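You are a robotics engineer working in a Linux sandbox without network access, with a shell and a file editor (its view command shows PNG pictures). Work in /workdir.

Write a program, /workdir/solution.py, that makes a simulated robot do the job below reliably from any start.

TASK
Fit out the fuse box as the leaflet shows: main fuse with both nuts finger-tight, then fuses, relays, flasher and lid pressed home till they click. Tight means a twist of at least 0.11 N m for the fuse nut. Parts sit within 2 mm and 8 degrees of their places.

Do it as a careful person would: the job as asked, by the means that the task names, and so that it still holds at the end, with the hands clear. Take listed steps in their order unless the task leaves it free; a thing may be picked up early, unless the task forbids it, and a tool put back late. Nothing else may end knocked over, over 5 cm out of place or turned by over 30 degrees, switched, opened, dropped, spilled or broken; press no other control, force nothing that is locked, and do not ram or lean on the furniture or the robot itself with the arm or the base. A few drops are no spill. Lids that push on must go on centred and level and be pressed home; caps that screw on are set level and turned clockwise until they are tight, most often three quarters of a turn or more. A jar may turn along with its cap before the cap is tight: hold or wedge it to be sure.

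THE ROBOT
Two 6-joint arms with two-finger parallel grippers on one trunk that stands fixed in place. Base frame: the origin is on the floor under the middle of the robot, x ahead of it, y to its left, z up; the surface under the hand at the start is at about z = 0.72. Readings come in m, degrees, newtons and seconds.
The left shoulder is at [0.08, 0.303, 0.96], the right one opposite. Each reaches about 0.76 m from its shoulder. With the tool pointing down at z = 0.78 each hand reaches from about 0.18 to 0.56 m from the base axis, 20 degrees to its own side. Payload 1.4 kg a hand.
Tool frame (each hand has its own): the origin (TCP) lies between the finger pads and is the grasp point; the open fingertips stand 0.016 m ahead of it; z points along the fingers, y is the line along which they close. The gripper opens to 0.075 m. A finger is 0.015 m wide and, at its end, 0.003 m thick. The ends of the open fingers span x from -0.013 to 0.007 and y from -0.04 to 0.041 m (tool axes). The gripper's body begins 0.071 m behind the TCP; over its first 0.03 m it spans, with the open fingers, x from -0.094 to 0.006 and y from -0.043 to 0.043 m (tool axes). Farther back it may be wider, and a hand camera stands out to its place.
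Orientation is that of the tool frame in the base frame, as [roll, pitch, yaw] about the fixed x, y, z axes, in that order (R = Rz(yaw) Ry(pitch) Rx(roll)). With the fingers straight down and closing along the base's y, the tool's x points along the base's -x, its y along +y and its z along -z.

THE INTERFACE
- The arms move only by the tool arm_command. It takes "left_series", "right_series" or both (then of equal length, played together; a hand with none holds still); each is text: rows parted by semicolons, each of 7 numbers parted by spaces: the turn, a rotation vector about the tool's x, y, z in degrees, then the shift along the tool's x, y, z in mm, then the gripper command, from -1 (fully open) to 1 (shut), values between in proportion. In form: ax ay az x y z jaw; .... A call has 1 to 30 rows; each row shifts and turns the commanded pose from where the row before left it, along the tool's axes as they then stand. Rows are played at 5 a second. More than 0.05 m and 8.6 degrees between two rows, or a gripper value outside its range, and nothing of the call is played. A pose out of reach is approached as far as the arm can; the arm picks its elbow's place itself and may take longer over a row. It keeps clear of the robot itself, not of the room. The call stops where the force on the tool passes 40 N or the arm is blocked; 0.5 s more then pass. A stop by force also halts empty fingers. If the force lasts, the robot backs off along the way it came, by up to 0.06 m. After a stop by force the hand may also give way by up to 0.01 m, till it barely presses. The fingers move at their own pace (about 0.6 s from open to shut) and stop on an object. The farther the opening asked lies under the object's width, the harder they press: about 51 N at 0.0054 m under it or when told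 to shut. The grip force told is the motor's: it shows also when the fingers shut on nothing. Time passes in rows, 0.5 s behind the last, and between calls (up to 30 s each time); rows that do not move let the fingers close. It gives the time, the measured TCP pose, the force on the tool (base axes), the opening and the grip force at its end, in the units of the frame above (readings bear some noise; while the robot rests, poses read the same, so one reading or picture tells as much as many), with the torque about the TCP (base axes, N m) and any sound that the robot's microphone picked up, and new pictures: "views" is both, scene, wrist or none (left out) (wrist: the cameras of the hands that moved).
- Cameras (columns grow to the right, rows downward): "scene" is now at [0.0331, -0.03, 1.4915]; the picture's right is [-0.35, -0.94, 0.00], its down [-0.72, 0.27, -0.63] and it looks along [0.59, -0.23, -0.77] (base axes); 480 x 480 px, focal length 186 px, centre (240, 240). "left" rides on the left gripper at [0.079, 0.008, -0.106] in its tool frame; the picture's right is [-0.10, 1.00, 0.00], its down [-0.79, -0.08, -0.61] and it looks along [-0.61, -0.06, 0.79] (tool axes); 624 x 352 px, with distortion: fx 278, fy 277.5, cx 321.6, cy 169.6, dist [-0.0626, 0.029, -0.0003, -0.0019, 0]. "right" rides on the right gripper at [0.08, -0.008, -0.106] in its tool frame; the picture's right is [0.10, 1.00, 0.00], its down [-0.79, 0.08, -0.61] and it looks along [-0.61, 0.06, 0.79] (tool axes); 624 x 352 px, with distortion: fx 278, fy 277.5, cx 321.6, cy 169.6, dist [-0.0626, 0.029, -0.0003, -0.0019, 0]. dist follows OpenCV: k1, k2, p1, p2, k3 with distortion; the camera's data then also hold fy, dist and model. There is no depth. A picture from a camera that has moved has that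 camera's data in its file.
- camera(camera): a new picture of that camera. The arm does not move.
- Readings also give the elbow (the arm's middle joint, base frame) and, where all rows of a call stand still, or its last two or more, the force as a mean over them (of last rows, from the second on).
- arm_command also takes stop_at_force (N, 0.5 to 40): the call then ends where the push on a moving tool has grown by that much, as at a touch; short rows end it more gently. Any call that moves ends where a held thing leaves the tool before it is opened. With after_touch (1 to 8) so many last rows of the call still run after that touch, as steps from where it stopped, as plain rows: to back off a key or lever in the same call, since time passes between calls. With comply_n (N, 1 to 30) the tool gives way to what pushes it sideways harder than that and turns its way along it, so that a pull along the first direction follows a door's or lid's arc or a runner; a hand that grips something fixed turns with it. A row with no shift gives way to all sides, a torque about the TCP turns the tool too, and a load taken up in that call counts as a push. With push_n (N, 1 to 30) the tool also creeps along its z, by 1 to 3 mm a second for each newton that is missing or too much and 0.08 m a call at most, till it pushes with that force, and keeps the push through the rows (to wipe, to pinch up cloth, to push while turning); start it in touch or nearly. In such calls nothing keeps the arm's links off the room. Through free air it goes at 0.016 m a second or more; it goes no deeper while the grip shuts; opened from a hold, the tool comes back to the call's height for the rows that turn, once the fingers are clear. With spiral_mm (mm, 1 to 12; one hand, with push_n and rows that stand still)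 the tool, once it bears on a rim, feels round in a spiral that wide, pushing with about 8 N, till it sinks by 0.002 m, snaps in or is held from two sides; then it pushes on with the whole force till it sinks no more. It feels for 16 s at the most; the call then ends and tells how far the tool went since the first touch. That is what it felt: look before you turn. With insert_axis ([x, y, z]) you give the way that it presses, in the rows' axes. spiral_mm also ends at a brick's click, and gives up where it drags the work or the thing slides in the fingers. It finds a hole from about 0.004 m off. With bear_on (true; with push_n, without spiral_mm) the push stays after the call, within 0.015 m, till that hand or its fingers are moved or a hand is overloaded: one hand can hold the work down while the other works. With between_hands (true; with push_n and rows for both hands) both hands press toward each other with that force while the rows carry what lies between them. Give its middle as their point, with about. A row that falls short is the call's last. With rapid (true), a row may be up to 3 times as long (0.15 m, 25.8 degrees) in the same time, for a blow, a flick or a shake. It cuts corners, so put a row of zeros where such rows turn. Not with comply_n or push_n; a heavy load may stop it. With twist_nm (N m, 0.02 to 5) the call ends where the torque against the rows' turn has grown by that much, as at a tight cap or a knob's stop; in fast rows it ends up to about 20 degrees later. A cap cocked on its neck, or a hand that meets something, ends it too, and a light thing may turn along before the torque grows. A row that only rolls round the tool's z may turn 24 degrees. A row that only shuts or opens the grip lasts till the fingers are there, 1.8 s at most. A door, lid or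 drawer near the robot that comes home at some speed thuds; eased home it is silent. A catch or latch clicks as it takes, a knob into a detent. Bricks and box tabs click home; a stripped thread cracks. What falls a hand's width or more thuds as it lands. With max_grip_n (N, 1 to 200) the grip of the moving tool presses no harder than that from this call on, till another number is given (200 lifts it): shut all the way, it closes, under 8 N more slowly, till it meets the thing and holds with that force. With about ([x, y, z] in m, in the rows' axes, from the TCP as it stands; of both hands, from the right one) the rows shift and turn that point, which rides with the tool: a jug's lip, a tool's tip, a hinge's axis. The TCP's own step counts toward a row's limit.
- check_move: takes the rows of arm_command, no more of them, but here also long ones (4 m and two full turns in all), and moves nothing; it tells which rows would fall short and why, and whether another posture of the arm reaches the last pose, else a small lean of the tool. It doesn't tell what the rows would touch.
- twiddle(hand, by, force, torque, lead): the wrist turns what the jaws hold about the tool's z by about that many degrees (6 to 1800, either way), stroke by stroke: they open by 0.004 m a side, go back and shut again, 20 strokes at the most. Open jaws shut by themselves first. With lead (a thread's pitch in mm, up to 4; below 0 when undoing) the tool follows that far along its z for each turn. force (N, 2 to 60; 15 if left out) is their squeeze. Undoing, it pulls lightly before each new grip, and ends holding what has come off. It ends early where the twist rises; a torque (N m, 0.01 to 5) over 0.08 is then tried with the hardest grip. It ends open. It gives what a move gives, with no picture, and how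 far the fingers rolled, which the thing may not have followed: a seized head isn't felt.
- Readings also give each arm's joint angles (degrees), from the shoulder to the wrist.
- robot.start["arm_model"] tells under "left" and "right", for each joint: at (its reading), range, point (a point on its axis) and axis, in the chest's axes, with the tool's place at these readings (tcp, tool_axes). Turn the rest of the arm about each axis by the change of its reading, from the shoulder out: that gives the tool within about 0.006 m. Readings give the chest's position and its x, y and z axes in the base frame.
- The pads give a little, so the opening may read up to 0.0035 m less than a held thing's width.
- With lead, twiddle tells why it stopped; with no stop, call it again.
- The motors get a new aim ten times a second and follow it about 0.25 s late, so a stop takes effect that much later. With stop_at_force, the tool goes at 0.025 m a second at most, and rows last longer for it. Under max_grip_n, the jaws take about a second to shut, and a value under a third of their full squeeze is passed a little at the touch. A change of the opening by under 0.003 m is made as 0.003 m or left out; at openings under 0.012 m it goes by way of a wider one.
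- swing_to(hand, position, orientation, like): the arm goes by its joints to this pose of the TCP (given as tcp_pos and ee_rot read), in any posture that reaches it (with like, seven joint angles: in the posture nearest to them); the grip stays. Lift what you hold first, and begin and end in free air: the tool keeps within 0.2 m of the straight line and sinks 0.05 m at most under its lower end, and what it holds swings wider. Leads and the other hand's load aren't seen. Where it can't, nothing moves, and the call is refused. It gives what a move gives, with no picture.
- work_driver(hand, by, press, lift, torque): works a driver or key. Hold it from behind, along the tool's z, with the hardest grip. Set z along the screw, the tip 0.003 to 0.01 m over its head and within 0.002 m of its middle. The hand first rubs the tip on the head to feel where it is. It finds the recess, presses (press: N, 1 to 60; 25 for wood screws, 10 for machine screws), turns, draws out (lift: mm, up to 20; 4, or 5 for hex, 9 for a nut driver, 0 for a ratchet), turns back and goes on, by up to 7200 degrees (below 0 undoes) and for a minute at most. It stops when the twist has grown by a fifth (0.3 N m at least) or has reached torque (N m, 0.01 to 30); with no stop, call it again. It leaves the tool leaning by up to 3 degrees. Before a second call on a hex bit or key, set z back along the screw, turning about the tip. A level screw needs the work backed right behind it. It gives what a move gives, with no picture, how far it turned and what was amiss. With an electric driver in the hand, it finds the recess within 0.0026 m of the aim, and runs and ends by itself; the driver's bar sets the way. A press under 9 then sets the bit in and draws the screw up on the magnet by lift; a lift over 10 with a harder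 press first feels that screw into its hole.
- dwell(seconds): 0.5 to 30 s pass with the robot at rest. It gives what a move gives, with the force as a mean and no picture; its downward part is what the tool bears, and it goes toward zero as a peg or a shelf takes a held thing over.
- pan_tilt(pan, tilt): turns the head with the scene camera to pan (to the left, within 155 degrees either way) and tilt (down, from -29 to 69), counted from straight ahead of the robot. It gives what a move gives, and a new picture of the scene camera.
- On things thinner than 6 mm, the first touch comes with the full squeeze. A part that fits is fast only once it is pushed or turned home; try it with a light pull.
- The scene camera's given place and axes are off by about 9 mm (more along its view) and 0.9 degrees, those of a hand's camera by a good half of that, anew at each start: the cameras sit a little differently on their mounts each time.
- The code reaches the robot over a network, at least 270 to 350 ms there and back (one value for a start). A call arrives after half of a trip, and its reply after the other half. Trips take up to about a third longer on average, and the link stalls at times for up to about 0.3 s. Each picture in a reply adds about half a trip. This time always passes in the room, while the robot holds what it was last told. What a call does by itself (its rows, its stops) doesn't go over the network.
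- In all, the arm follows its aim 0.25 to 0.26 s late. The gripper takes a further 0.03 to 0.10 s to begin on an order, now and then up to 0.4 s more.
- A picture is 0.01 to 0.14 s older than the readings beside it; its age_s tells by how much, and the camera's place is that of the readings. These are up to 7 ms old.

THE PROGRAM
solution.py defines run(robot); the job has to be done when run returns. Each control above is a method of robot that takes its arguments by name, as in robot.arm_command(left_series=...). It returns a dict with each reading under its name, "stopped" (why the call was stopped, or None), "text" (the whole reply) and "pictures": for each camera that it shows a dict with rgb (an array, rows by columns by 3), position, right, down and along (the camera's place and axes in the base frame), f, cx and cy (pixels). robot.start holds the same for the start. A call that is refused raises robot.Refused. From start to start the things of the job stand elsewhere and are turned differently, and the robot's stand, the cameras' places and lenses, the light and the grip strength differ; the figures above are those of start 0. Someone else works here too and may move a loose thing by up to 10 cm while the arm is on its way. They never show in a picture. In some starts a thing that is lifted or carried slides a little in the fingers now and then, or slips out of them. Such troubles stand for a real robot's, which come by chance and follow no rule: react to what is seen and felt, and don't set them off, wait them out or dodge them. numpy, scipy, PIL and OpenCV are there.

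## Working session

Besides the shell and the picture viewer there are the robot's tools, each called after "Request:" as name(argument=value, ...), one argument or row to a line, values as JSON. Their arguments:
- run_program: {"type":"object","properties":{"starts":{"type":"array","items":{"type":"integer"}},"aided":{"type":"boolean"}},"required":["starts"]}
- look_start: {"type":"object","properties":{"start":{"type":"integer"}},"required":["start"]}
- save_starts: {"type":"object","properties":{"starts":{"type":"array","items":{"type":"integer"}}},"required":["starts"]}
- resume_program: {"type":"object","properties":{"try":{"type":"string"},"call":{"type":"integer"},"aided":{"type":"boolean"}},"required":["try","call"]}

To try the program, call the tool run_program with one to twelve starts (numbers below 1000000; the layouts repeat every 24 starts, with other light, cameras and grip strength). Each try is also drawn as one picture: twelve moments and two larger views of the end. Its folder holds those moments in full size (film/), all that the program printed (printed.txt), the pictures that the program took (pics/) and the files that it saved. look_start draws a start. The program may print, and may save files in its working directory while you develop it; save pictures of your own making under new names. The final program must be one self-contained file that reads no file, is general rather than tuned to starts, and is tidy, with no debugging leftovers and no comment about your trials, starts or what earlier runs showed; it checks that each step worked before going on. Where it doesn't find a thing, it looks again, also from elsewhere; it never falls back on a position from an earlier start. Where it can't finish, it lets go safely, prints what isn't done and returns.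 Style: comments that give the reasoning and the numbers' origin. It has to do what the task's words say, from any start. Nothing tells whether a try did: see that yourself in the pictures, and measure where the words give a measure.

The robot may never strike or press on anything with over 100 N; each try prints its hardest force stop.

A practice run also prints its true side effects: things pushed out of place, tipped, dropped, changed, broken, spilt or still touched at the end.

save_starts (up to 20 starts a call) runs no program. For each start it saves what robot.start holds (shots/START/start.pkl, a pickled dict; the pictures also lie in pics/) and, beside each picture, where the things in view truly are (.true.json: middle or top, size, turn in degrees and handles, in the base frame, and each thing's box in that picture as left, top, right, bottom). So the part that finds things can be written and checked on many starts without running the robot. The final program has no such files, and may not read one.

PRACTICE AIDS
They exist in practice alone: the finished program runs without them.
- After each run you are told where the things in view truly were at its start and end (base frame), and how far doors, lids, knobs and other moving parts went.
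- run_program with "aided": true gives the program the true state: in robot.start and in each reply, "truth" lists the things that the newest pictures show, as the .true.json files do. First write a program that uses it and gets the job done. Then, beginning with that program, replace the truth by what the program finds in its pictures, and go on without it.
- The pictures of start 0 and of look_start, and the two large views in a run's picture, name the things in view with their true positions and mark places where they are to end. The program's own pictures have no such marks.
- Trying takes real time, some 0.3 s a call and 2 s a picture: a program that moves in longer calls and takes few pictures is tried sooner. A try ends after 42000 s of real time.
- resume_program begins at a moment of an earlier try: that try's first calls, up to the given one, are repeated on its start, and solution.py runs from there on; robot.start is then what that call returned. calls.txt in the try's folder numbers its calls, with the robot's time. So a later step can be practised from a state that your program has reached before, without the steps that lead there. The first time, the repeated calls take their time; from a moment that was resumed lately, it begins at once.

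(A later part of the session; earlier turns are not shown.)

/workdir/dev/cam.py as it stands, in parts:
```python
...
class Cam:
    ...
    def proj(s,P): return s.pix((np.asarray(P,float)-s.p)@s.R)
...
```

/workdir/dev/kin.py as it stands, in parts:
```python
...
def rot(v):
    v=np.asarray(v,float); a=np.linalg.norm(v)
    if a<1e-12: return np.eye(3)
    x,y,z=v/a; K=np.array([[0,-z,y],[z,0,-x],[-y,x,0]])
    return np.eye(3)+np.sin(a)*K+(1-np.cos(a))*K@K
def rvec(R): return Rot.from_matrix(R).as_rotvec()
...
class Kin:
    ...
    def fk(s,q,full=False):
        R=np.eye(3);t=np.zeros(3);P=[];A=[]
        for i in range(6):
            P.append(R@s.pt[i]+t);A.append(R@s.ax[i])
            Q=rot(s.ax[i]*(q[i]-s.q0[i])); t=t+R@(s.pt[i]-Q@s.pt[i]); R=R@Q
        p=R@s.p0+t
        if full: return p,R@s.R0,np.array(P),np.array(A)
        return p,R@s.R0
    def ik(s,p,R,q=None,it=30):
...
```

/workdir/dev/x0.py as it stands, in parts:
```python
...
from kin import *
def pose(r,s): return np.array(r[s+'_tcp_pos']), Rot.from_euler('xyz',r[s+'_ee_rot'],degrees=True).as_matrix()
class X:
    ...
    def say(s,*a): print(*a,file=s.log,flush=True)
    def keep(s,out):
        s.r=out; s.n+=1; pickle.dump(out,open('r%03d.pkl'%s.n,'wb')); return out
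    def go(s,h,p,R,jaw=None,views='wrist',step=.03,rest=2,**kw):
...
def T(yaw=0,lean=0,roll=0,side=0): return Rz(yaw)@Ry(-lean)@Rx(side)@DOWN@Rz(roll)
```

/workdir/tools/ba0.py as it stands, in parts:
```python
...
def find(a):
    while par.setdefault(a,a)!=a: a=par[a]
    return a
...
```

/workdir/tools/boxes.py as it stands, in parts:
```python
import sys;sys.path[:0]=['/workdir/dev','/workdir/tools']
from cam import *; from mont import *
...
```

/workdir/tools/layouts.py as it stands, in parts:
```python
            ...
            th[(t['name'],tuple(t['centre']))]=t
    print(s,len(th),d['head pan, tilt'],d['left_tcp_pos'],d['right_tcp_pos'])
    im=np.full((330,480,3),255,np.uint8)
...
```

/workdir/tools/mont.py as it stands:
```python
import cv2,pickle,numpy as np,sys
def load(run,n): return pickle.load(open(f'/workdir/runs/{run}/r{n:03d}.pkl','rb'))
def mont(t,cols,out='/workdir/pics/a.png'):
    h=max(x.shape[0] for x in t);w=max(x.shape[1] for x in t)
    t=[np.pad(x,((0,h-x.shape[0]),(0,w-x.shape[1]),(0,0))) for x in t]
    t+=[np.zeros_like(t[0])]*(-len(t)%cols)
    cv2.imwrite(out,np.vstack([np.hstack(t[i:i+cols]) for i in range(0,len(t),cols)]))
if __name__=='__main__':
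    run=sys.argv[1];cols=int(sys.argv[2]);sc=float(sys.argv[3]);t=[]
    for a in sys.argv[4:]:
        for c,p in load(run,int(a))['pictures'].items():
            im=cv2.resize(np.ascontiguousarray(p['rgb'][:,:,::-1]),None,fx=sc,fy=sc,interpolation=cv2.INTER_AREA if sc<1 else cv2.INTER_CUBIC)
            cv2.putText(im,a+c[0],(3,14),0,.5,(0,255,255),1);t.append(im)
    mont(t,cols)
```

View /workdir/pics/a.png

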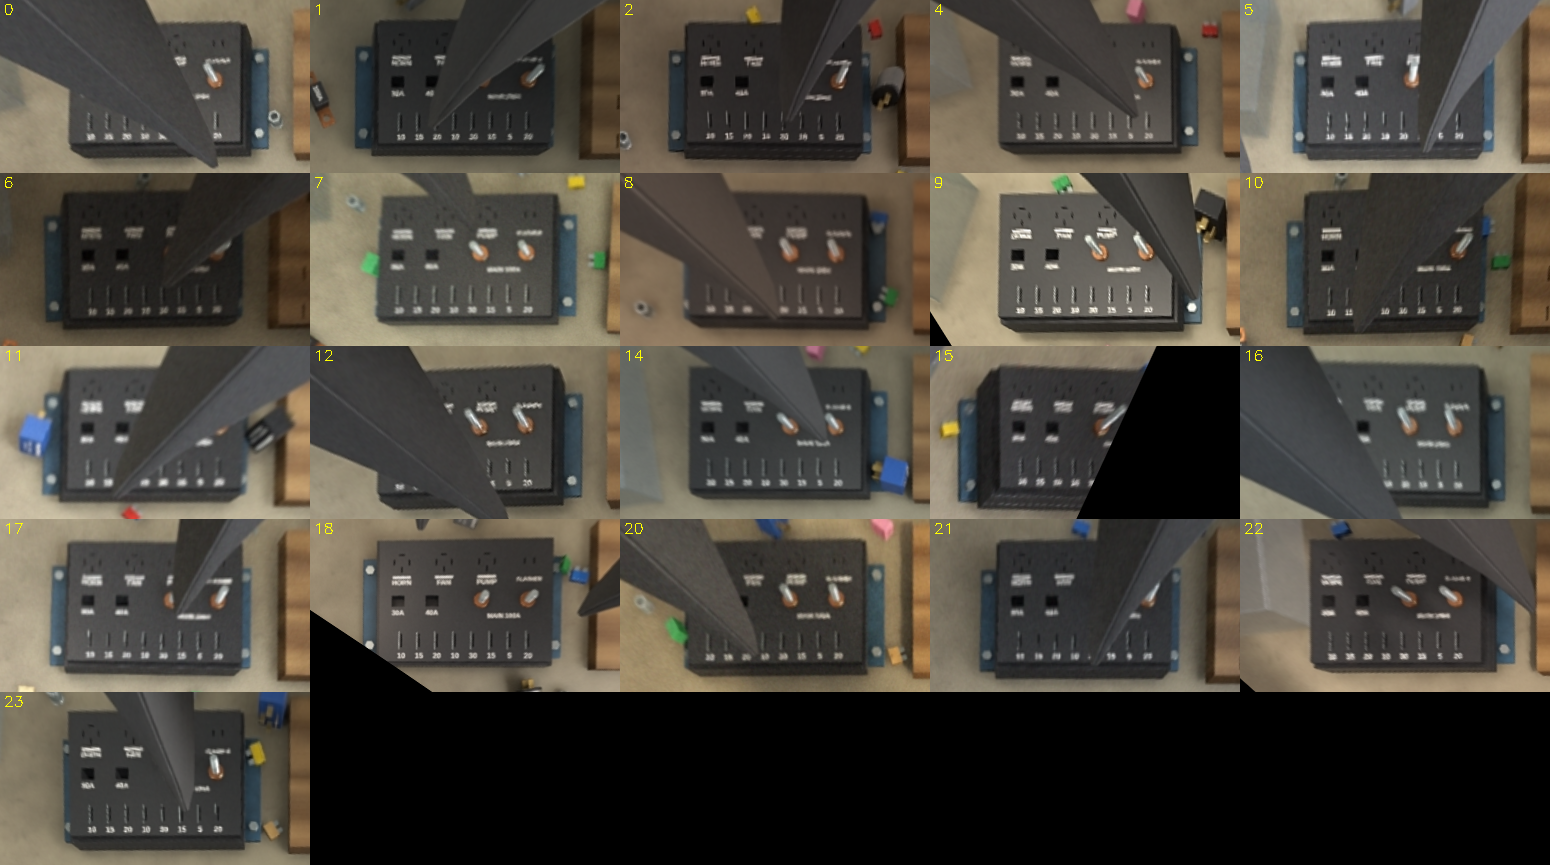

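```bash
cd /workdir
python3 - <<'E'
import sys,re;sys.path[:0]=['dev','tools']
from mont import *; from cam import *; from x0 import pose
np.set_printoptions(precision=2,suppress=True,linewidth=200)
k=Kin(pickle.load(open('shots/0/start.pkl','rb')),'right');D=[];Tq=[];Q=[]
for run in('006_start0','007_start0'):
  for l in open(f'runs/{run}/log.txt'):
    m=re.match(r'(\d+) right.*dq \[(.*?)\]',l)
    if not m: continue
    r=load(run,int(m[1]));q=np.radians(r['right_joint angles'])[J];p,R,P,A=k.fk(q,True)
    Tq.append(np.cross(A,p-P)@r['right_contact_force']+A@r['right_moment']);D.append(np.array(m[2].split(),float));Q.append(q)
D=np.array(D);Tq=np.array(Tq)
for j in range(6):
    a=np.polyfit(np.radians(D[:,j]),Tq[:,j],1);print(j,'kp',a,'res',np.std(np.polyval(a,np.radians(D[:,j]))-Tq[:,j]),'dq pct',np.percentile(D[:,j],[2,10,25,50,75,90,98]))
print(load('007_start0',2)['text'][-500:])
E
```

```text
0 kp [-24.85  -0.06] res 0.33204950621876783 dq pct [-0.7  -0.5  -0.23  0.    0.2   0.3   0.4 ]
1 kp [6.69 0.12] res 0.3907253047721517 dq pct [-2.4 -2.2 -1.8  0.1  1.4  1.7  2.1]
2 kp [-41.46   0.04] res 0.4485074768052124 dq pct [-1.8  -1.31 -1.1  -0.2   0.8   1.1   1.3 ]
3 kp [4.62 0.16] res 0.6917289084600248 dq pct [-3.2  -1.61 -1.5  -1.1   1.2   1.5   1.8 ]
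4 kp [-4.74  0.01] res 0.11910048150877053 dq pct [-1.2  -1.1  -0.8   0.    0.33  0.9   1.1 ]
5 kp [-6.76  0.01] res 0.12808261479561295 dq pct [-1.4  -1.01 -0.8   0.7   0.9   1.    2.45]
 0.7758]
right_ee_rot: [179.4, 0.3, -179.1]
right_contact_force: [0.1, 0.0, -0.1]
right_mean force: [0.08, -0.11, 0.84]
right_moment: [-0.02, 0.05, 0.02]
right_opening: 0.0749
right_gripper_force: 0.2
right_joint angles: [40.9, 71.5, 0.0, 38.4, 69.4, 89.7, 40.0]
right_elbow: [0.2639, -0.123, 1.044]
right joints allow a turn about the tool's z of: [70.0, -160.0]
chest position: [-0.0001, -0.0001, 0.9599]
chest axes: [[1.0, 0.0, 0.0], [0.0, 1.0, 0.0], [0.0, 0.0, 1.0]]
head pan, tilt: [-20.7, 50.6]
```

```bash
cd /workdir; python3 - <<'E'
import sys,re;sys.path[:0]=['dev','tools']
from mont import *; from cam import *; from x0 import pose
np.set_printoptions(precision=2,suppress=True,linewidth=200)
k=Kin(pickle.load(open('shots/0/start.pkl','rb')),'right');S=[]
for run in('006_start0','007_start0'):
  for l in open(f'runs/{run}/log.txt'):
    m=re.match(r'(\d+) right.*dq \[(.*?)\]',l)
    if not m: continue
    r=load(run,int(m[1]));q=np.radians(r['right_joint angles'])[J];p,R,P,A=k.fk(q,True)
    S.append((np.cross(A,p-P),A,np.radians(np.array(m[2].split(),float)),np.array(r.get('right_mean force',r['right_contact_force'])),np.array(r['right_moment'])))
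for name,fn in(('posonly',lambda Jv,Jw:np.linalg.pinv(Jv)),('full',lambda Jv,Jw:np.linalg.inv(np.c_[Jv,Jw])[:3]),('w.1',lambda Jv,Jw:np.linalg.pinv(np.c_[Jv,.1*Jw],rcond=1e-9)[:3]),('damp',lambda Jv,Jw:(lambda M:np.linalg.solve(M.T@M+.003*np.eye(6),M.T))(np.c_[Jv,.1*Jw])[:3])):
    X=np.vstack([fn(a,b)*d for a,b,d,F,M in S]);y=np.concatenate([s[3] for s in S]);c=np.linalg.lstsq(X,y,rcond=None)[0];print(name,c,np.std(X@c-y),np.std(y))
X=np.vstack([np.linalg.inv(np.c_[a,b])[3:]*d for a,b,d,F,M in S]);y=np.concatenate([s[4] for s in S]);c=np.linalg.lstsq(X,y,rcond=None)[0];print('M',c,np.std(X@c-y),np.std(y))
X=np.vstack([b.T*d for a,b,d,F,M in S]);c=np.linalg.lstsq(X,y,rcond=None)[0];print('M2',c,np.std(X@c-y),np.std(y))
E
```

```text
posonly [-19.18 -12.38 -96.86 -16.45 -22.57 -13.31] 1.000406402636055 2.007290957982923
full [-24.77 -13.03  -8.02   3.49   3.48  -5.7 ] 1.0997495323541384 2.007290957982923
w.1 [-24.77 -13.03  -8.02   3.49   3.48  -5.7 ] 1.099749532354139 2.007290957982923
damp [-28.12 -17.87 -42.26 -10.45 -61.1   -7.79] 1.0246456971708817 2.007290957982923
M [-15.97   0.34  -2.89   2.46  -0.83  -5.69] 0.10513852213939658 0.1649486654150988
M2 [ 1.92  0.91  8.48  4.87 -0.86 -6.32] 0.09430847527458074 0.1649486654150988
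```

```bash
cd /workdir; cat >> dev/x0.py <<'E'
def qfine(s,h):
    return s.kin[h].ik(*pose(s.r,h),s.q(h))[0]
def play(s,h,Q,jaw=None,views='none',**kw):
    if jaw is None: jaw=s.jaw[h]
    s.jaw[h]=jaw; k=s.kin[h]; P=[s.cmd[h]]+[k.fk(q) for q in Q]
    rows=[list(np.degrees(rvec(A[1].T@B[1])))+list(A[1].T@(B[0]-A[0])*1000)+[jaw] for A,B in zip(P,P[1:])]
    out=s.keep(s.robot.arm_command(**{h+'_series':';'.join(' '.join('%.4f'%v for v in w) for w in rows)},views=views,**kw)); s.cmd[h]=P[-1]
    return out
X.qfine=qfine; X.play=play
E
cat > solution.py <<'E'
import sys; sys.path.insert(0,'/workdir/dev')
from x0 import *
def run(robot):
    x=X(robot); go=x.goj; h='right'; k=x.kin[h]; rng=np.random.default_rng(1)
    d=np.radians([.3,1.7,1.1,1.4,.95,.85])*[1,1,-1,1,1,1]
    res=[]
    p0=np.array([.52,-.19,.83]);R=T(10,20)
    go(h,p0,R,views='none')
    V={'a':[(1.5-i/7)*(-1)**i for i in range(8)],'b':[(2-1.6*i/13)*(-1)**i for i in range(14)],'c':[(1.3-.7*(i//2)/5)*(-1)**(i//2) for i in range(12)],'d':[(1.5-1.1*(i//2)/11)*(-1)**(i//2) for i in range(24)]}
    for name in list(V)+['p2','p4','ramp']:
        for i in range(14):
            q=x.qfine(h); p=p0+rng.normal(0,.003,3); qt=k.ik(p,R@rot(rng.normal(0,.005,3)),q)[0]
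            if name in V: Q=[qt]+[qt+a*d for a in V[name]]+[qt]
            else:
                s=np.sign(qt-q)*abs(d)
                Q={'p2':[qt+s]*2,'p4':[qt+s]*4,'ramp':[q+.8*s+(qt-q+.2*s)*(j+1)/6 for j in range(6)]+[qt+s]}[name]+[qt]
            o=x.play(h,Q); q1=x.qfine(h)
            res.append((name,q,qt,q1,k.fk(q1)[0]-p,o['time']))
    pickle.dump(res,open('res.pkl','wb'))
    # press on the box top with shut fingers
    for lean in(5,25):
        R=T(10,lean); c=np.array([.515,-.14,.749])-R@[.005,0,.016]
        go(h,c+[0,0,.03],R,jaw=1,views='none')
        for dz in(.015,.005,-.005,-.015,-.025,-.035,-.045,-.025,0,.03):
            o=go(h,c+[0,0,dz],R,views='none',rest=3); x.say('   ',o[h+'_mean force'],o[h+'_moment'],o[h+'_tcp_pos'])
            if o['stopped']: break
        for ax in(None,list(R.T@[0,0,-1])):
            o=robot.swing_to(hand=h,position=list(c+[0,0,.02]),orientation=list(Rot.from_matrix(R).as_euler('xyz',degrees=True)));x.keep(o);x.cmd[h]=(c+[0,0,.02],R)
            o=go(h,c+[0,0,-.002],R,views='none'); x.say('   ',o[h+'_tcp_pos'],o[h+'_ee_rot'])
            try:
                o=x.keep(robot.arm_command(right_series=';'.join(['0 0 0 0 0 0 1']*15),push_n=20,**({'insert_axis':ax} if ax else {})))
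                x.say('push',ax,o['text'][o['text'].find('right_tcp'):o['text'].find('chest')],o['stopped'])
            except robot.Refused as e: x.say('refused',e)
            o=x.keep(robot.arm_command(right_series='0 0 0 0 0 -20 1;0 0 0 0 0 -20 1;0 0 0 0 0 0 1'));x.say('after',o[h+'_tcp_pos'],o[h+'_ee_rot'])
        o=robot.swing_to(hand=h,position=list(c+[0,0,.04]),orientation=list(Rot.from_matrix(R).as_euler('xyz',degrees=True)));x.keep(o);x.cmd[h]=(c+[0,0,.04],R)
E
```

```text
(no output)
```

Request:
run_program(
  starts=[0],
)

```text
start 0: the program crashed; ended at 89 s after 27 calls; force stops 0; side effects: none; picture: runs/008_start0/film.png
truly, at the start (base frame, m): main fuse middle [0.423, 0.041, 0.726], turned 75.0 degrees; ten amp fuse middle [0.687, -0.377, 0.722], turned -41.0 degrees; fifteen amp fuse middle [0.418, -0.273, 0.722], turned -97.0 degrees; ten amp fuse middle [0.31, -0.424, 0.722], turned 39.0 degrees; fifteen amp fuse middle [0.568, -0.593, 0.722], turned 131.0 degrees; twenty amp fuse middle [0.314, -0.215, 0.722], turned -153.0 degrees; horn relay middle [0.728, -0.453, 0.734], turned 116.0 degrees; fan relay middle [0.699, -0.281, 0.734], turned -164.0 degrees; pump relay middle [0.415, -0.172, 0.734], turned -63.0 degrees; flasher unit middle [0.475, -0.566, 0.734], turned -99.0 degrees; cartridge fuse middle [0.368, -0.27, 0.726], turned 63.0 degrees; fuse nut middle [0.445, -0.114, 0.725], turned -123.0 degrees; fuse nut middle [0.503, -0.306, 0.725], turned -139.0 degrees; fuse box lid middle [0.673, 0.062, 0.749], turned -178.0 degrees; fuse block middle [0.517, -0.439, 0.728], turned -100.0 degrees; short lead boot middle [0.596, 0.477, 0.728], turned 170.0 degrees
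truly, at the end (base frame, m): main fuse middle [0.423, 0.041, 0.726], turned 75.0 degrees; ten amp fuse middle [0.687, -0.377, 0.722], turned -41.0 degrees; thirty amp fuse middle [0.712, -0.109, 0.722], turned -74.0 degrees; five amp fuse middle [0.674, -0.088, 0.722], turned 121.0 degrees; horn relay middle [0.728, -0.453, 0.734], turned 116.0 degrees; fan relay middle [0.699, -0.281, 0.734], turned -164.0 degrees; pump relay middle [0.415, -0.172, 0.734], turned -63.0 degrees; fuse nut middle [0.445, -0.114, 0.725], turned -123.0 degrees; fuse box lid middle [0.673, 0.062, 0.749], turned -178.0 degrees; fuse block middle [0.517, -0.439, 0.728], turned -100.0 degrees; fuse box leaflet middle [0.862, -0.189, 0.853], turned -99.0 degrees; short lead boot middle [0.596, 0.477, 0.728], turned 170.0 degrees; long lead boot middle [0.633, 0.416, 0.728], turned -10.0 degrees; long lead boot middle [0.676, 0.409, 0.728], turned -10.0 degrees
Traceback (most recent call last):
  File "solution.py", line 17, in run
    o=x.play(h,Q); q1=x.qfine(h)
  File "/workdir/dev/x0.py", line 62, in play
    out=s.keep(s.robot.arm_command(**{h+'_series':';'.join(' '.join('%.4f'%v for v in w) for w in rows)},views=views,**kw)); s.cmd[h]=P[-1]
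               ~~~~~~~~~~~~~~~~~~~^^^^^^^^^^^^^^^^^^^^^^^^^^^^^^^^^^^^^^^^^^^^^^^^^^^^^^^^^^^^^^^^^^^^^^^^^^^^^^^^^^^^^^^^
Refused: row 3 steps farther than a row can; nothing moved
```

```bash
cd /workdir; cd runs/008_start0; python3 - <<'E'
import pickle,numpy as np
np.set_printoptions(precision=2,suppress=True,linewidth=200)
res=pickle.load(open('res.pkl','rb'))
for n in dict.fromkeys(r[0] for r in res):
    a=[r for r in res if r[0]==n][1:];e=np.degrees([r[3]-r[2] for r in a]);s=np.sign([r[2]-r[1] for r in a]);P=np.array([r[4] for r in a])*1000
    print(n,'mean',e.mean(0),'sd',e.std(0),'over',(e*s).mean(0),'mm',P.mean(0),P.std(0),'%.1fs'%(a[-1][5]-a[-2][5]))
E
cut -c1-210 log.txt | sed 's/ 0.0 None.*//; s/right_//' | grep -v -e opening -e gripper_f -e elbow -e 'joints allow' | head -90
```

```text
1 right [ 0.52 -0.19  0.83] err [-8.1 -0.7  4.1] [0.19 1.05 0.83] dq [ 0.1  1.2 -0.8 -1.3  0.6  0.7] [-2.4, -1.0, 0.0] 0.0749 None 1.9s []Traceback (most recent call last):
  File "<stdin>", line 3, in <module>
FileNotFoundError: [Errno 2] No such file or directory: 'res.pkl'
```

```bash
cd /workdir; sed -i 's/\*\[1,1,-1,1,1,1\]/*[1,1,-1,-1,-1,1]/; s/(2-1.6\*i\/13)/(1.7-1.3*i\/13)/' solution.py; cat > tools/last <<'E'
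#!/bin/bash
ls -d /workdir/runs/*_start* | sort -V | tail -${1:-1}
E
chmod +x tools/last
```

```text
(no output)
```

Request:
run_program(
  starts=[0],
)

```text
start 0: the program ran to its end; ended at 392 s after 139 calls; force stops 0; side effects: none; picture: runs/009_start0/film.png
truly, at the start (base frame, m): main fuse middle [0.423, 0.041, 0.726], turned 75.0 degrees; ten amp fuse middle [0.687, -0.377, 0.722], turned -41.0 degrees; fifteen amp fuse middle [0.418, -0.273, 0.722], turned -97.0 degrees; ten amp fuse middle [0.31, -0.424, 0.722], turned 39.0 degrees; fifteen amp fuse middle [0.568, -0.593, 0.722], turned 131.0 degrees; twenty amp fuse middle [0.314, -0.215, 0.722], turned -153.0 degrees; horn relay middle [0.728, -0.453, 0.734], turned 116.0 degrees; fan relay middle [0.699, -0.281, 0.734], turned -164.0 degrees; pump relay middle [0.415, -0.172, 0.734], turned -63.0 degrees; flasher unit middle [0.475, -0.566, 0.734], turned -99.0 degrees; cartridge fuse middle [0.368, -0.27, 0.726], turned 63.0 degrees; fuse nut middle [0.445, -0.114, 0.725], turned -123.0 degrees; fuse nut middle [0.503, -0.306, 0.725], turned -139.0 degrees; fuse box lid middle [0.673, 0.062, 0.749], turned -178.0 degrees; fuse block middle [0.517, -0.439, 0.728], turned -100.0 degrees; short lead boot middle [0.596, 0.477, 0.728], turned 170.0 degrees
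truly, at the end (base frame, m): main fuse middle [0.423, 0.041, 0.726], turned 75.0 degrees; ten amp fuse middle [0.687, -0.377, 0.722], turned -41.0 degrees; horn relay middle [0.728, -0.453, 0.734], turned 116.0 degrees; fan relay middle [0.699, -0.281, 0.734], turned -164.0 degrees; pump relay middle [0.415, -0.172, 0.734], turned -63.0 degrees; fuse nut middle [0.445, -0.114, 0.725], turned -123.0 degrees; fuse nut middle [0.503, -0.306, 0.725], turned -139.0 degrees; fuse box lid middle [0.673, 0.062, 0.749], turned -178.0 degrees; fuse block middle [0.517, -0.439, 0.728], turned -100.0 degrees; fuse box leaflet middle [0.862, -0.189, 0.853], turned -99.0 degrees; short lead boot middle [0.596, 0.477, 0.728], turned 170.0 degrees; long lead boot middle [0.633, 0.416, 0.728], turned -10.0 degrees; long lead boot middle [0.676, 0.409, 0.728], turned -10.0 degrees
```

```bash
cd $(/workdir/tools/last); python3 - <<'E'
import pickle,numpy as np
np.set_printoptions(precision=2,suppress=True,linewidth=200)
res=pickle.load(open('res.pkl','rb'))
for n in dict.fromkeys(r[0] for r in res):
    a=[r for r in res if r[0]==n][1:];e=np.degrees([r[3]-r[2] for r in a]);s=np.sign([r[2]-r[1] for r in a]);P=np.array([r[4] for r in a])*1000
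    print(n,'mean',e.mean(0),'sd',e.std(0),'over',(e*s).mean(0),'mm',P.mean(0),P.std(0),'%.1fs'%(a[-1][5]-a[-2][5]))
E
cut -c1-210 log.txt | sed 's/ 0.0 None.*//; s/right_//' | grep -v -e opening -e gripper_f -e elbow -e 'joints allow' | head -90
```

```text
a mean [ 0.05  0.57  0.01  0.06 -0.1   0.08] sd [0.19 0.62 0.31 0.51 0.26 0.23] over [-0.16 -0.72 -0.24 -0.4  -0.23 -0.2 ] mm [-1.79  0.39 -4.54] [2.46 1.59 4.61] 2.9s
b mean [ 0.11  0.47  0.32 -0.25 -0.09  0.16] sd [0.14 0.56 0.21 0.46 0.13 0.25] over [-0.12 -0.64 -0.23 -0.44 -0.11 -0.23] mm [-2.1   0.83 -5.02] [2.17 1.43 4.21] 4.1s
c mean [0.15 0.26 0.27 0.13 0.03 0.14] sd [0.12 0.18 0.22 0.18 0.1  0.12] over [-0.12 -0.22  0.07 -0.08 -0.08 -0.06] mm [-2.94  0.58 -3.45] [1.38 1.06 1.68] 3.7s
d mean [0.2  0.16 0.22 0.16 0.12 0.11] sd [0.09 0.15 0.22 0.16 0.06 0.06] over [-0.16 -0.02 -0.08  0.01 -0.07 -0.03] mm [-2.59  0.78 -2.43] [0.99 0.85 1.46] 6.1s
p2 mean [0.22 0.2  0.06 0.22 0.1  0.16] sd [0.12 0.36 0.28 0.33 0.13 0.2 ] over [-0.16 -0.32  0.01 -0.25 -0.09 -0.16] mm [-2.08  1.19 -2.01] [1.93 1.5  2.67] 1.5s
p4 mean [0.35 0.04 0.11 0.24 0.16 0.18] sd [0.08 0.25 0.25 0.22 0.08 0.11] over [-0.31 -0.2   0.04 -0.09 -0.09 -0.03] mm [-2.29  2.04 -0.99] [1.25 0.67 2.21] 2.0s
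ramp mean [0.28 0.27 0.03 0.28 0.1  0.19] sd [0.14 0.3  0.22 0.29 0.08 0.1 ] over [-0.2  -0.28  0.01 -0.23 -0.03 -0.06] mm [-2.38  1.6  -2.4 ] [1.14 1.11 2.42] 2.6s
1 right [ 0.52 -0.19  0.83] err [-10.2  -1.5   3.4] [0.23 1.36 0.87] dq [ 0.2  1.4 -1.3 -1.3  0.8  0.8] [-3.2, -1.3, -0.2] 0.0749 None 1.7s []
100 right [ 0.5185 -0.1394  0.7954] err [4.7 1.8 5.9] [-0.07 -1.84  0.66] dq [-0.3  1.2 -0.9  1.3 -0.6  0.4] [-4.6, -1.4, 0.3]
101 right [ 0.5185 -0.1394  0.7804] err [ 2.8  1.2 16.1] [-0.27 -1.27  0.65] dq [-0.3  1.7  0.4 -1.  -0.6  0.4] [-1.5, -0.4, 1.5]
    [-0.74, -0.37, 0.84] [-0.04, 0.02, 0.03] [0.5213, -0.1382, 0.7965]
102 right [ 0.5185 -0.1394  0.7704] err [ 3.9  1.8 17.2] [-0.27 -1.27  0.65] dq [-0.3  1.4  1.2 -1.5 -0.6  0.4] [1.2, 0.6, 1.1]
    [-0.08, 0.18, 0.86] [0.0, 0.06, 0.04] [0.5224, -0.1376, 0.7876]
103 right [ 0.5185 -0.1394  0.7604] err [ 4.1  1.7 17.5] [-0.26 -1.37  0.65] dq [-0.2  1.6  1.  -1.5 -0.6  0.4] [0.9, 0.2, 1.8]
    [0.23, -0.09, 0.81] [-0.04, 0.04, 0.05] [0.5226, -0.1377, 0.7779]
104 right [ 0.5185 -0.1394  0.7504] err [ 5.2  2.1 17.9] [-0.27 -1.27  0.65] dq [-0.3  1.4  1.5 -1.7 -0.6  0.4] [0.5, -0.5, 1.3]
    [-0.06, -0.32, 0.84] [-0.04, 0.01, 0.05] [0.5237, -0.1373, 0.7683]
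105 right [ 0.5185 -0.1394  0.7404] err [ 5.2  1.9 23.6] [-0.26 -1.37  0.65] dq [-0.2  2.2  1.4 -2.3 -0.6  0.4] [-0.9, -0.8, 6.3]
    [0.53, -0.48, 5.8] [0.02, 0.08, 0.01] [0.5237, -0.1375, 0.764]
106 right [ 0.5185 -0.1394  0.7304] err [ 5.1  1.9 33.2] [-0.26 -1.37  0.65] dq [-0.2  3.1  1.6 -3.5 -0.6  0.4] [-0.8, -0.9, 6.8]
    [-1.06, -0.77, 6.44] [-0.08, 0.06, 0.02] [0.5236, -0.1375, 0.7636]
107 right [ 0.5185 -0.1394  0.7204] err [ 5.   2.  42.6] [-0.26 -1.37  0.65] dq [-0.2  4.2  1.7 -4.7 -0.6  0.4] [-2.2, -1.9, 10.7]
    [-1.74, -1.45, 10.15] [0.01, 0.09, 0.02] [0.5235, -0.1374, 0.763]
108 right [ 0.5185 -0.1394  0.7404] err [ 5.1  2.  23.4] [-0.26 -1.37  0.65] dq [-0.2  2.2  1.4 -2.3 -0.6  0.4] [-0.7, -1.3, 9.2]
    [-0.61, -1.25, 9.6] [-0.01, 0.02, -0.03] [0.5236, -0.1374, 0.7638]
109 right [ 0.5185 -0.1394  0.7654] err [ 5.   1.8 -0.5] [-0.26 -1.37  0.65] dq [-0.2 -0.   0.1  1.2 -0.6  0.4] [2.0, 0.8, 4.5]
    [2.01, 0.79, 4.0] [-0.01, -0.04, -0.01] [0.5235, -0.1376, 0.7649]
110 right [ 0.5185 -0.1394  0.7954] err [ -7.6  -2.8 -23.4] [-1.26  1.9   0.64] dq [-0.2 -2.2 -1.4  1.3 -0.6  0.4] [-0.1, 0.1, -1.7]
    [0.15, 0.05, -1.36] [-0.02, -0.02, -0.01] [0.5109, -0.1422, 0.772]
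112 right [ 0.5185 -0.1394  0.7634] err [-2.8 -1.3  2.2] [-0.79  0.46  0.64] dq [-0.2  0.1  0.2 -1.1 -0.6  0.4] [1.1, 1.2, 0.7]
    [0.5157, -0.1407, 0.7656] [-179.3, 4.4, -169.3]
push None tcp_pos: [0.5223, -0.1385, 0.762]
ee_rot: [-179.4, 4.9, -169.4]
contact_force: [-6.3, -3.5, 17.3]
mean force: [-4.56, -1.8, 10.67]
moment: [-0.02, 0.06, -0.02]
joint angles: [19.0, 68.7, 0.0, 46.7, 59.9, 91.4, 8.3]
 None
after [0.5222, -0.1387, 0.764] [-179.4, 5.3, -169.4]
116 right [ 0.5185 -0.1394  0.7634] err [-2.2 -1.3  1.4] [-0.87  0.86  0.65] dq [-0.1 -0.8  1.8 -2.2 -0.5  0.4] [4.7, -0.4, 4.9]
    [0.5163, -0.1407, 0.7648] [-179.3, 4.0, -169.3]
push [np.float64(0.08715574274765817), np.float64(0.0), np.float64(0.9961946980917455)] tcp_pos: [0.5158, -0.1409, 0.7623]
ee_rot: [-179.3, 4.2, -169.4]
contact_force: [-2.6, 0.0, 16.1]
mean force: [1.42, 0.04, 12.68]
moment: [-0.01, 0.16, 0.03]
joint angles: [18.9, 67.4, 0.0, 49.3, 59.3, 91.3, 8.3]
 None
after [0.516, -0.1406, 0.7643] [-179.4, 4.9, -169.3]
120 right [ 0.5128 -0.1404  0.7956] err [ -7.2  -3.7 -15.2] [-0.38  3.08  0.78] dq [ 0.5 -2.2  0.9 -1.6  1.   0.8] [2.9, 1.0, -0.8]
121 right [ 0.5128 -0.1404  0.7806] err [-2.3 -2.  -2.7] [0.11 1.44 0.66] dq [ 0.5 -0.6  0.8 -1.6  1.   0.8] [2.5, -0.2, -0.2]
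    [2.17, 0.44, -0.26] [-0.01, 0.03, 0.05] [0.5105, -0.1424, 0.7779]
122 right [ 0.5128 -0.1404  0.7706] err [ 1.7 -0.6  7.1] [0.5  0.29 0.75] dq [ 0.5  0.5  1.  -1.5  1.   0.8] [0.9, -0.6, 0.9]
    [1.24, -0.03, 0.51] [0.01, 0.05, 0.01] [0.5145, -0.141, 0.7777]
123 right [ 0.5128 -0.1404  0.7606] err [ 4.3  0.4 15.8] [ 0.85 -0.66  0.74] dq [ 0.5  1.7  0.8 -1.5  1.   0.8] [-0.2, -0.1, 0.9]
    [0.3, -0.03, 1.3] [-0.02, 0.05, 0.01] [0.5171, -0.14, 0.7764]
124 right [ 0.5128 -0.1404  0.7506] err [ 3.9  0.4 13.6] [ 0.8  -0.36  0.74] dq [ 0.5  1.5  0.8 -1.5  1.   0.8] [0.2, -0.4, 1.2]
    [0.33, -0.35, 0.95] [0.0, 0.03, 0.02] [0.5167, -0.14, 0.7642]
125 right [ 0.5128 -0.1404  0.7406] err [ 5.4  0.8 22. ] [ 0.85 -0.66  0.74] dq [ 0.5  2.5  1.  -2.5  1.   0.8] [-2.1, -1.4, 6.4]
    [-1.81, -0.9, 5.81] [-0.01, 0.07, 0.02] [0.5182, -0.1396, 0.7626]
126 right [ 0.5128 -0.1404  0.7306] err [ 5.4  0.8 31.5] [ 0.85 -0.66  0.74] dq [ 0.5  3.8  1.1 -3.9  1.   0.8] [-3.9, -2.1, 11.2]
    [-4.1, -1.41, 10.07] [-0.01, 0.1, 0.02] [0.5182, -0.1396, 0.7621]
127 right [ 0.5128 -0.1404  0.7206] err [ 5.4  0.9 40.9] [ 0.85 -0.66  0.74] dq [ 0.5  5.1  1.1 -5.3  1.   0.8] [-6.5, -2.4, 16.6]
    [-7.38, -2.64, 16.18] [-0.02, 0.09, 0.01] [0.5182, -0.1395, 0.7615]
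128 right [ 0.5128 -0.1404  0.7406] err [ 5.4  0.8 21.6] [ 0.87 -0.76  0.74] dq [ 0.5  2.5  1.  -2.4  1.   0.8] [-5.8, -1.7, 13.7]
    [-5.94, -1.9, 13.92] [-0.03, 0.06, 0.03] [0.5182, -0.1396, 0.7622]
129 right [ 0.5128 -0.1404  0.7656] err [ 5.4  0.8 -1.9] [ 0.87 -0.76  0.74] dq [ 0.5 -0.6  0.4  1.3  1.   0.8] [0.0, 0.0, 3.3]
    [-0.26, 0.19, 3.84] [0.04, -0.03, 0.07] [0.5182, -0.1396, 0.7637]
130 right [ 0.5128 -0.1404  0.7956] err [ -6.2  -3.5 -19. ] [-0.05  1.82  0.72] dq [ 0.5 -2.  -0.9  1.2  1.   0.8] [0.1, -0.9, -1.1]
    [-0.07, -0.2, -1.43] [0.03, -0.02, 0.0] [0.5066, -0.1439, 0.7766]
132 right [ 0.5128 -0.1404  0.7636] err [ 3.3 -0.1 14.2] [ 0.8  -0.36  0.74] dq [ 0.5  1.6  0.6 -1.5  1.   0.8] [0.7, -0.1, 1.3]
    [0.5161, -0.1405, 0.7778] [179.2, 25.5, -169.6]
push None tcp_pos: [0.5137, -0.1422, 0.762]
ee_rot: [179.9, 21.8, -169.4]
contact_force: [-12.5, -4.3, 17.6]
mean force: [-9.01, -3.28, 12.69]
moment: [-0.02, 0.06, -0.02]
joint angles: [19.6, 48.6, 0.0, 86.9, 22.8, 93.3, 8.3]
 None
after [0.5125, -0.1417, 0.7638] [179.6, 23.9, -169.5]
136 right [ 0.5128 -0.1404  0.7636] err [ 2.2 -0.4  6.7] [0.5  0.29 0.75] dq [ 0.5  0.4  1.2 -1.6  0.9  0.8] [1.4, -0.6, 0.6]
    [0.515, -0.1408, 0.7703] [179.4, 24.8, -169.5]
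push [np.float64(0.42261826174069944), np.float64(0.0), np.float64(0.9063077870366499)] tcp_pos: [0.5179, -0.1398, 0.761]
ee_rot: [179.3, 25.6, -169.6]
contact_force: [-9.7, -3.3, 20.5]
mean force: [-5.5, -2.23, 13.14]
moment: [-0.04, 0.16, 0.04]
joint angles: [19.7, 47.1, 0.0, 91.2, 16.3, 93.3, 8.3]
 None
after [0.5165, -0.1397, 0.7627] [179.1, 28.4, -169.7]
```

```bash
cd /workdir
cat > solution.py <<'E'
import sys; sys.path.insert(0,'/workdir/dev')
from x0 import *
def run(robot):
    x=X(robot); go=x.goj; h='right'; k=x.kin[h]; rng=np.random.default_rng(1)
    d=np.radians([.3,1.7,1.1,1.4,.95,.85])*[1,1,-1,-1,-1,1]; s=np.sign(d)
    res=[]
    p0=np.array([.52,-.19,.86]);R=T(10,20)
    go(h,p0,R,views='none')
    o=robot.swing_to(hand=h,position=list(p0),orientation=list(Rot.from_matrix(R).as_euler('xyz',degrees=True)));x.keep(o)
    q0=k.ik(p0,R,x.q(h))[0]
    for sg in(1,-1):
        x.play(h,[q0-sg*d]*3+[q0]+[q0+.6*sg*d])
        for i in range(40):
            c=q0+sg*(.6*d+s*np.radians(.07*i)); o=x.play(h,[c,c]); res.append((c,o))
        q0=c-sg*d; x.play(h,[q0])
    pickle.dump(res,open('res.pkl','wb'))
E
```

```text
(no output)
```

Request:
run_program(
  starts=[0],
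)

```text
start 0: the program ran to its end; ended at 114 s after 86 calls; force stops 0; side effects: none; picture: runs/010_start0/film.png
truly, at the start (base frame, m): main fuse middle [0.423, 0.041, 0.726], turned 75.0 degrees; ten amp fuse middle [0.687, -0.377, 0.722], turned -41.0 degrees; fifteen amp fuse middle [0.418, -0.273, 0.722], turned -97.0 degrees; ten amp fuse middle [0.31, -0.424, 0.722], turned 39.0 degrees; fifteen amp fuse middle [0.568, -0.593, 0.722], turned 131.0 degrees; twenty amp fuse middle [0.314, -0.215, 0.722], turned -153.0 degrees; horn relay middle [0.728, -0.453, 0.734], turned 116.0 degrees; fan relay middle [0.699, -0.281, 0.734], turned -164.0 degrees; pump relay middle [0.415, -0.172, 0.734], turned -63.0 degrees; flasher unit middle [0.475, -0.566, 0.734], turned -99.0 degrees; cartridge fuse middle [0.368, -0.27, 0.726], turned 63.0 degrees; fuse nut middle [0.445, -0.114, 0.725], turned -123.0 degrees; fuse nut middle [0.503, -0.306, 0.725], turned -139.0 degrees; fuse box lid middle [0.673, 0.062, 0.749], turned -178.0 degrees; fuse block middle [0.517, -0.439, 0.728], turned -100.0 degrees; short lead boot middle [0.596, 0.477, 0.728], turned 170.0 degrees
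truly, at the end (base frame, m): main fuse middle [0.423, 0.041, 0.726], turned 75.0 degrees; ten amp fuse middle [0.687, -0.377, 0.722], turned -41.0 degrees; thirty amp fuse middle [0.712, -0.109, 0.722], turned -74.0 degrees; five amp fuse middle [0.674, -0.088, 0.722], turned 121.0 degrees; horn relay middle [0.728, -0.453, 0.734], turned 116.0 degrees; fan relay middle [0.699, -0.281, 0.734], turned -164.0 degrees; pump relay middle [0.415, -0.172, 0.734], turned -63.0 degrees; fuse nut middle [0.445, -0.114, 0.725], turned -123.0 degrees; fuse box lid middle [0.673, 0.062, 0.749], turned -178.0 degrees; fuse block middle [0.517, -0.439, 0.728], turned -100.0 degrees; fuse box leaflet middle [0.862, -0.189, 0.853], turned -99.0 degrees; short lead boot middle [0.596, 0.477, 0.728], turned 170.0 degrees; long lead boot middle [0.633, 0.416, 0.728], turned -10.0 degrees; long lead boot middle [0.676, 0.409, 0.728], turned -10.0 degrees
```

```bash
cd $(/workdir/tools/last); python3 - <<'E'
import pickle,numpy as np,sys,cv2
sys.path[:0]=['/workdir/dev']
from x0 import *
res=pickle.load(open('res.pkl','rb'));k=Kin(pickle.load(open('/workdir/shots/0/start.pkl','rb')),'right')
Q=[]
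for c,o in res:
    q=np.radians(o['right_joint angles'])[J];p,R=pose(o,'right');a,B,P,A=k.fk(q,True)
    M=np.vstack([np.cross(A,a-P).T/1e-4,A.T/5e-4,np.eye(6)/5e-4]);e=np.r_[(p-a)/1e-4,rvec(R@B.T)/5e-4,np.zeros(6)];Q.append(q+np.linalg.lstsq(M,e,rcond=None)[0])
Q=np.degrees(Q);C=np.degrees([r[0] for r in res]);im=np.full((520,1200,3),255,np.uint8)
for j in range(6):
    ox,oy=j%3*400,j//3*260
    for g in range(-3,4): cv2.line(im,(ox+200+g*60,oy),(ox+200+g*60,oy+255),(225,225,225)); cv2.line(im,(ox,oy+130+g*60),(ox+395,oy+130+g*60),(225,225,225))
    for i in range(len(Q)): cv2.circle(im,(int(ox+200+(C[i,j]-Q[:,j].mean())*60),int(oy+130-(Q[i,j]-Q[:,j].mean())*60)),2,(255,0,0) if i<40 else (0,0,255),-1)
cv2.imwrite('/workdir/pics/a.png',im)
E
```

```text
(no output)
```

View /workdir/pics/a.png

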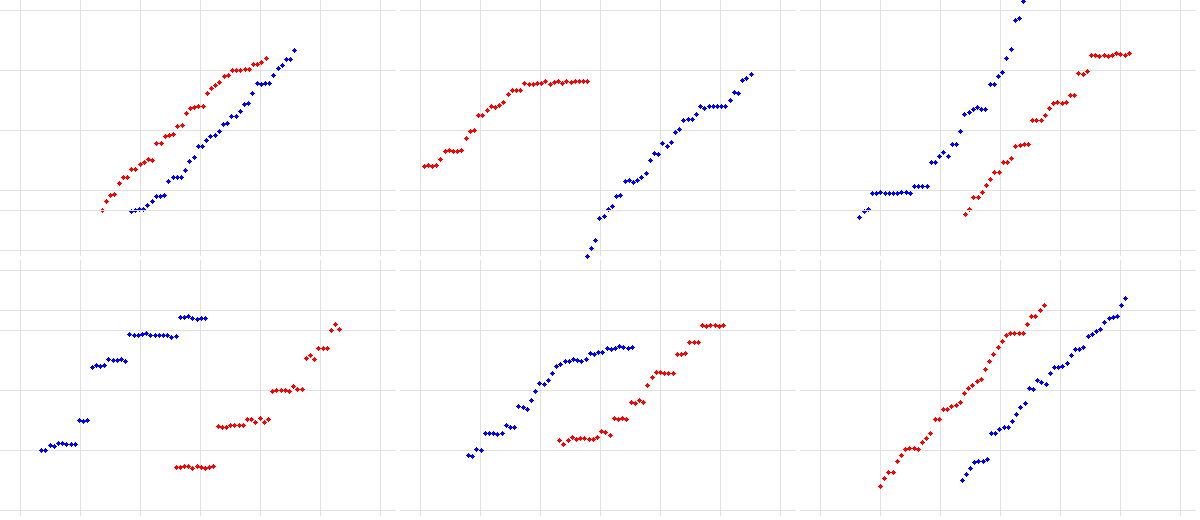

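```bash
cd /workdir
python3 - <<'E'
import numpy as np,cv2
m=np.load('dev/mos.npy').min(2).astype(np.float32)
bg=cv2.morphologyEx(cv2.GaussianBlur(m,(0,0),1),cv2.MORPH_OPEN,np.ones((61,61)));bg=cv2.medianBlur(m.astype(np.uint8),91).astype(np.float32)
t=m-bg;b=(t>35).astype(np.uint8);b[:70]=0;b[728:]=0;b[:,:140]=0;b[:,1065:]=0
n,lab,st,ce=cv2.connectedComponentsWithStats(cv2.morphologyEx(b,cv2.MORPH_CLOSE,np.ones((9,19),np.uint8)))
k=.2*1.002
for i in range(1,n):
    x,y,w,h,a=st[i]
    if a<200: continue
    W=np.clip(t[y-8:y+h+8,x-8:x+w+8]-8,0,None);Y,X=np.mgrid[y-8:y+h+8,x-8:x+w+8]
    f=lambda u,v:(round(float((398.5-v)*k),2),round(float((601.5-u)*k),2))
    print(f((W*X).sum()/W.sum(),(W*Y).sum()/W.sum()),'mid',f(x+w/2-.5,y+h/2-.5),'size',round(h*k,1),round(w*k,1),'mass',int(W.sum()/1000))
b=(t<-22).astype(np.uint8);b[:70]=0;b[728:]=0;b[:,:140]=0;b[:,1065:]=0
n,lab,st,ce=cv2.connectedComponentsWithStats(b)
print([(f(*ce[i]),round(st[i,3]*k,1),round(st[i,2]*k,1)) for i in range(1,n) if st[i,4]>80])
E
```

```text
(23.97, 70.16) mid (23.45, 70.14) size 10.8 22.0 mass 418
(24.43, 23.09) mid (23.45, 23.05) size 10.8 21.2 mass 380
(24.17, -23.89) mid (23.55, -23.85) size 10.6 22.0 mass 430
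(23.71, -70.47) mid (23.75, -69.74) size 5.0 27.3 mass 253
(4.77, -69.24) mid (6.21, -69.44) size 14.8 9.4 mass 147
(4.54, -17.92) mid (5.41, -18.34) size 13.2 8.6 mass 132
(-12.36, 74.46) mid (-12.22, 74.25) size 6.4 14.2 mass 152
(-12.4, 36.23) mid (-12.32, 36.27) size 6.2 14.4 mass 150
(-16.34, -42.46) mid (-16.33, -42.79) size 5.8 36.3 mass 425
(-43.39, 72.74) mid (-43.39, 72.75) size 20.2 1.6 mass 46
(-43.55, 52.73) mid (-43.39, 52.71) size 20.2 1.6 mass 47
(-43.23, 32.71) mid (-43.39, 32.67) size 20.2 1.6 mass 47
(-43.21, 12.72) mid (-43.29, 12.63) size 20.4 1.6 mass 44
(-43.39, -7.26) mid (-43.39, -7.31) size 20.2 1.4 mass 41
(-43.39, -27.23) mid (-43.39, -27.25) size 20.2 1.6 mass 42
(-43.29, -47.2) mid (-43.39, -47.19) size 20.2 1.4 mass 41
(-43.42, -67.14) mid (-43.39, -67.13) size 20.2 1.2 mass 38
(-60.44, 49.8) mid (-60.32, 50.0) size 6.8 9.4 mass 110
(-60.36, 29.97) mid (-60.22, 30.06) size 6.6 9.2 mass 114
(-60.43, 9.79) mid (-60.22, 10.02) size 6.6 9.2 mass 110
(-60.29, -10.05) mid (-60.22, -9.82) size 6.6 9.2 mass 119
(-60.37, -30.19) mid (-60.22, -30.06) size 6.6 9.2 mass 115
(-60.21, -49.81) mid (-60.22, -49.9) size 6.6 4.8 mass 66
(-60.32, -69.87) mid (-60.22, -69.74) size 6.6 9.2 mass 123
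(-60.48, 69.84) mid (-60.32, 70.04) size 6.4 9.0 mass 106
[((51.92, 70.19), np.float64(2.0), np.float64(6.8)), ((51.93, 23.09), np.float64(2.0), np.float64(6.6)), ((51.9, -23.83), np.float64(2.0), np.float64(6.4)), ((43.58, 78.54), np.float64(7.0), np.float64(2.0)), ((43.52, 61.79), np.float64(6.8), np.float64(2.0)), ((43.52, 31.54), np.float64(6.8), np.float64(1.8)), ((43.55, 14.72), np.float64(6.8), np.float64(1.8)), ((43.52, -15.49), np.float64(6.6), np.float64(2.0)), ((43.5, -32.22), np.float64(6.6), np.float64(2.0)), ((43.45, -64.79), np.float64(6.8), np.float64(1.8)), ((43.61, -74.77), np.float64(6.6), np.float64(1.8)), ((35.56, 70.13), np.float64(6.8), np.float64(2.0)), ((35.47, 23.12), np.float64(6.8), np.float64(2.0)), ((35.58, -23.91), np.float64(6.6), np.float64(1.8)), ((0.7, 74.09), np.float64(12.6), np.float64(14.6)), ((0.69, 36.07), np.float64(12.6), np.float64(14.4)), ((-5.04, -64.85), np.float64(7.4), np.float64(13.0)), ((-5.62, -17.38), np.float64(5.8), np.float64(14.8)), ((-43.36, 70.01), np.float64(15.4), np.float64(2.2)), ((-43.35, 50.0), np.float64(15.4), np.float64(2.0)), ((-43.37, 30.01), np.float64(15.0), np.float64(2.0)), ((-43.32, 10.04), np.float64(15.0), np.float64(2.0)), ((-43.4, -9.92), np.float64(15.0), np.float64(1.8)), ((-43.55, -29.93), np.float64(15.2), np.float64(2.0)), ((-43.34, -49.84), np.float64(15.0), np.float64(1.8)), ((-43.43, -69.83), np.float64(15.0), np.float64(1.8))]
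```

```bash
cd /workdir; python3 - <<'E'
import sys;sys.path[:0]=['dev','tools']
from mont import *; from cam import *; from x0 import pose
np.set_printoptions(precision=1,suppress=True,linewidth=200)
t=[]
for s in range(8):
    st=pickle.load(open(f'shots/{s}/start.pkl','rb'));o=[]
    for h in('left','right'):
        c=Cam(st['pictures'][h]);p,R=pose(st,h);o+=[R.T@(c.p-p)*1000,np.degrees(rvec(R.T@c.R)),c.K[[0,1,0,1],[0,1,2,2]]]
        if s<3:
            k=4;im=cv2.resize(c.rgb[105:185,215:425,::-1],None,fx=k,fy=k,interpolation=cv2.INTER_CUBIC);im=(255*(im/255)**.6).astype(np.uint8)
            for sg in(1,-1):
                P=np.array([(2,22,-64),(4,7,-14),(6,3,16),(6,0,16),(-7,0,16),(-62,0,-34)])*[1,sg,1]/1000+[0,sg*.0375,0]
                cv2.polylines(im,[np.round((c.proj(P@R.T+p)-[215,105]+.5)*k).astype(np.int32)],False,(0,0,255))
            t.append(im)
    print(s,*o,c.dist*100)
mont(t,2)
E
```

```text
0 [  80.1    7.4 -105.5] [-28.5 -31.3  91.7] [278.  277.5 321.6 169.6] [  79.4   -7.4 -106.5] [-30.6 -27.7  81. ] [278.  277.5 321.6 169.6] [-6.3  2.9 -0.  -0.2  0. ]
1 [  80.1    7.2 -105.7] [-28.4 -31.3  91.8] [278.  277.5 321.6 169.6] [  79.1   -7.3 -106.3] [-30.5 -27.7  81.2] [278.  277.5 321.6 169.6] [-6.3  2.9 -0.  -0.2  0. ]
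2 [  79.9    7.7 -105.7] [-28.4 -31.4  91.8] [278.  277.5 321.6 169.6] [  79.3   -7.3 -106.6] [-30.5 -27.7  81.1] [278.  277.5 321.6 169.6] [-6.3  2.9 -0.  -0.2  0. ]
3 [  79.7    7.6 -105.4] [-28.3 -31.4  91.7] [278.  277.5 321.6 169.6] [  79.3   -7.4 -106.6] [-30.4 -27.6  81. ] [278.  277.5 321.6 169.6] [-6.3  2.9 -0.  -0.2  0. ]
4 [  80.2    7.4 -105.8] [-28.4 -31.3  91.8] [278.  277.5 321.6 169.6] [  79.6   -7.6 -106.3] [-30.6 -27.6  81.1] [278.  277.5 321.6 169.6] [-6.3  2.9 -0.  -0.2  0. ]
5 [  79.7    7.6 -105.8] [-28.5 -31.3  91.8] [278.  277.5 321.6 169.6] [  79.8   -7.6 -106.4] [-30.7 -27.7  81.1] [278.  277.5 321.6 169.6] [-6.3  2.9 -0.  -0.2  0. ]
6 [  80.1    7.5 -105.9] [-28.5 -31.4  91.8] [278.  277.5 321.6 169.6] [  79.2   -7.7 -106.5] [-30.6 -27.7  81.1] [278.  277.5 321.6 169.6] [-6.3  2.9 -0.  -0.2  0. ]
7 [  80.     7.8 -105.7] [-28.5 -31.4  91.8] [278.  277.5 321.6 169.6] [  79.3   -7.4 -106.2] [-30.6 -27.8  81.1] [278.  277.5 321.6 169.6] [-6.3  2.9 -0.  -0.2  0. ]
```

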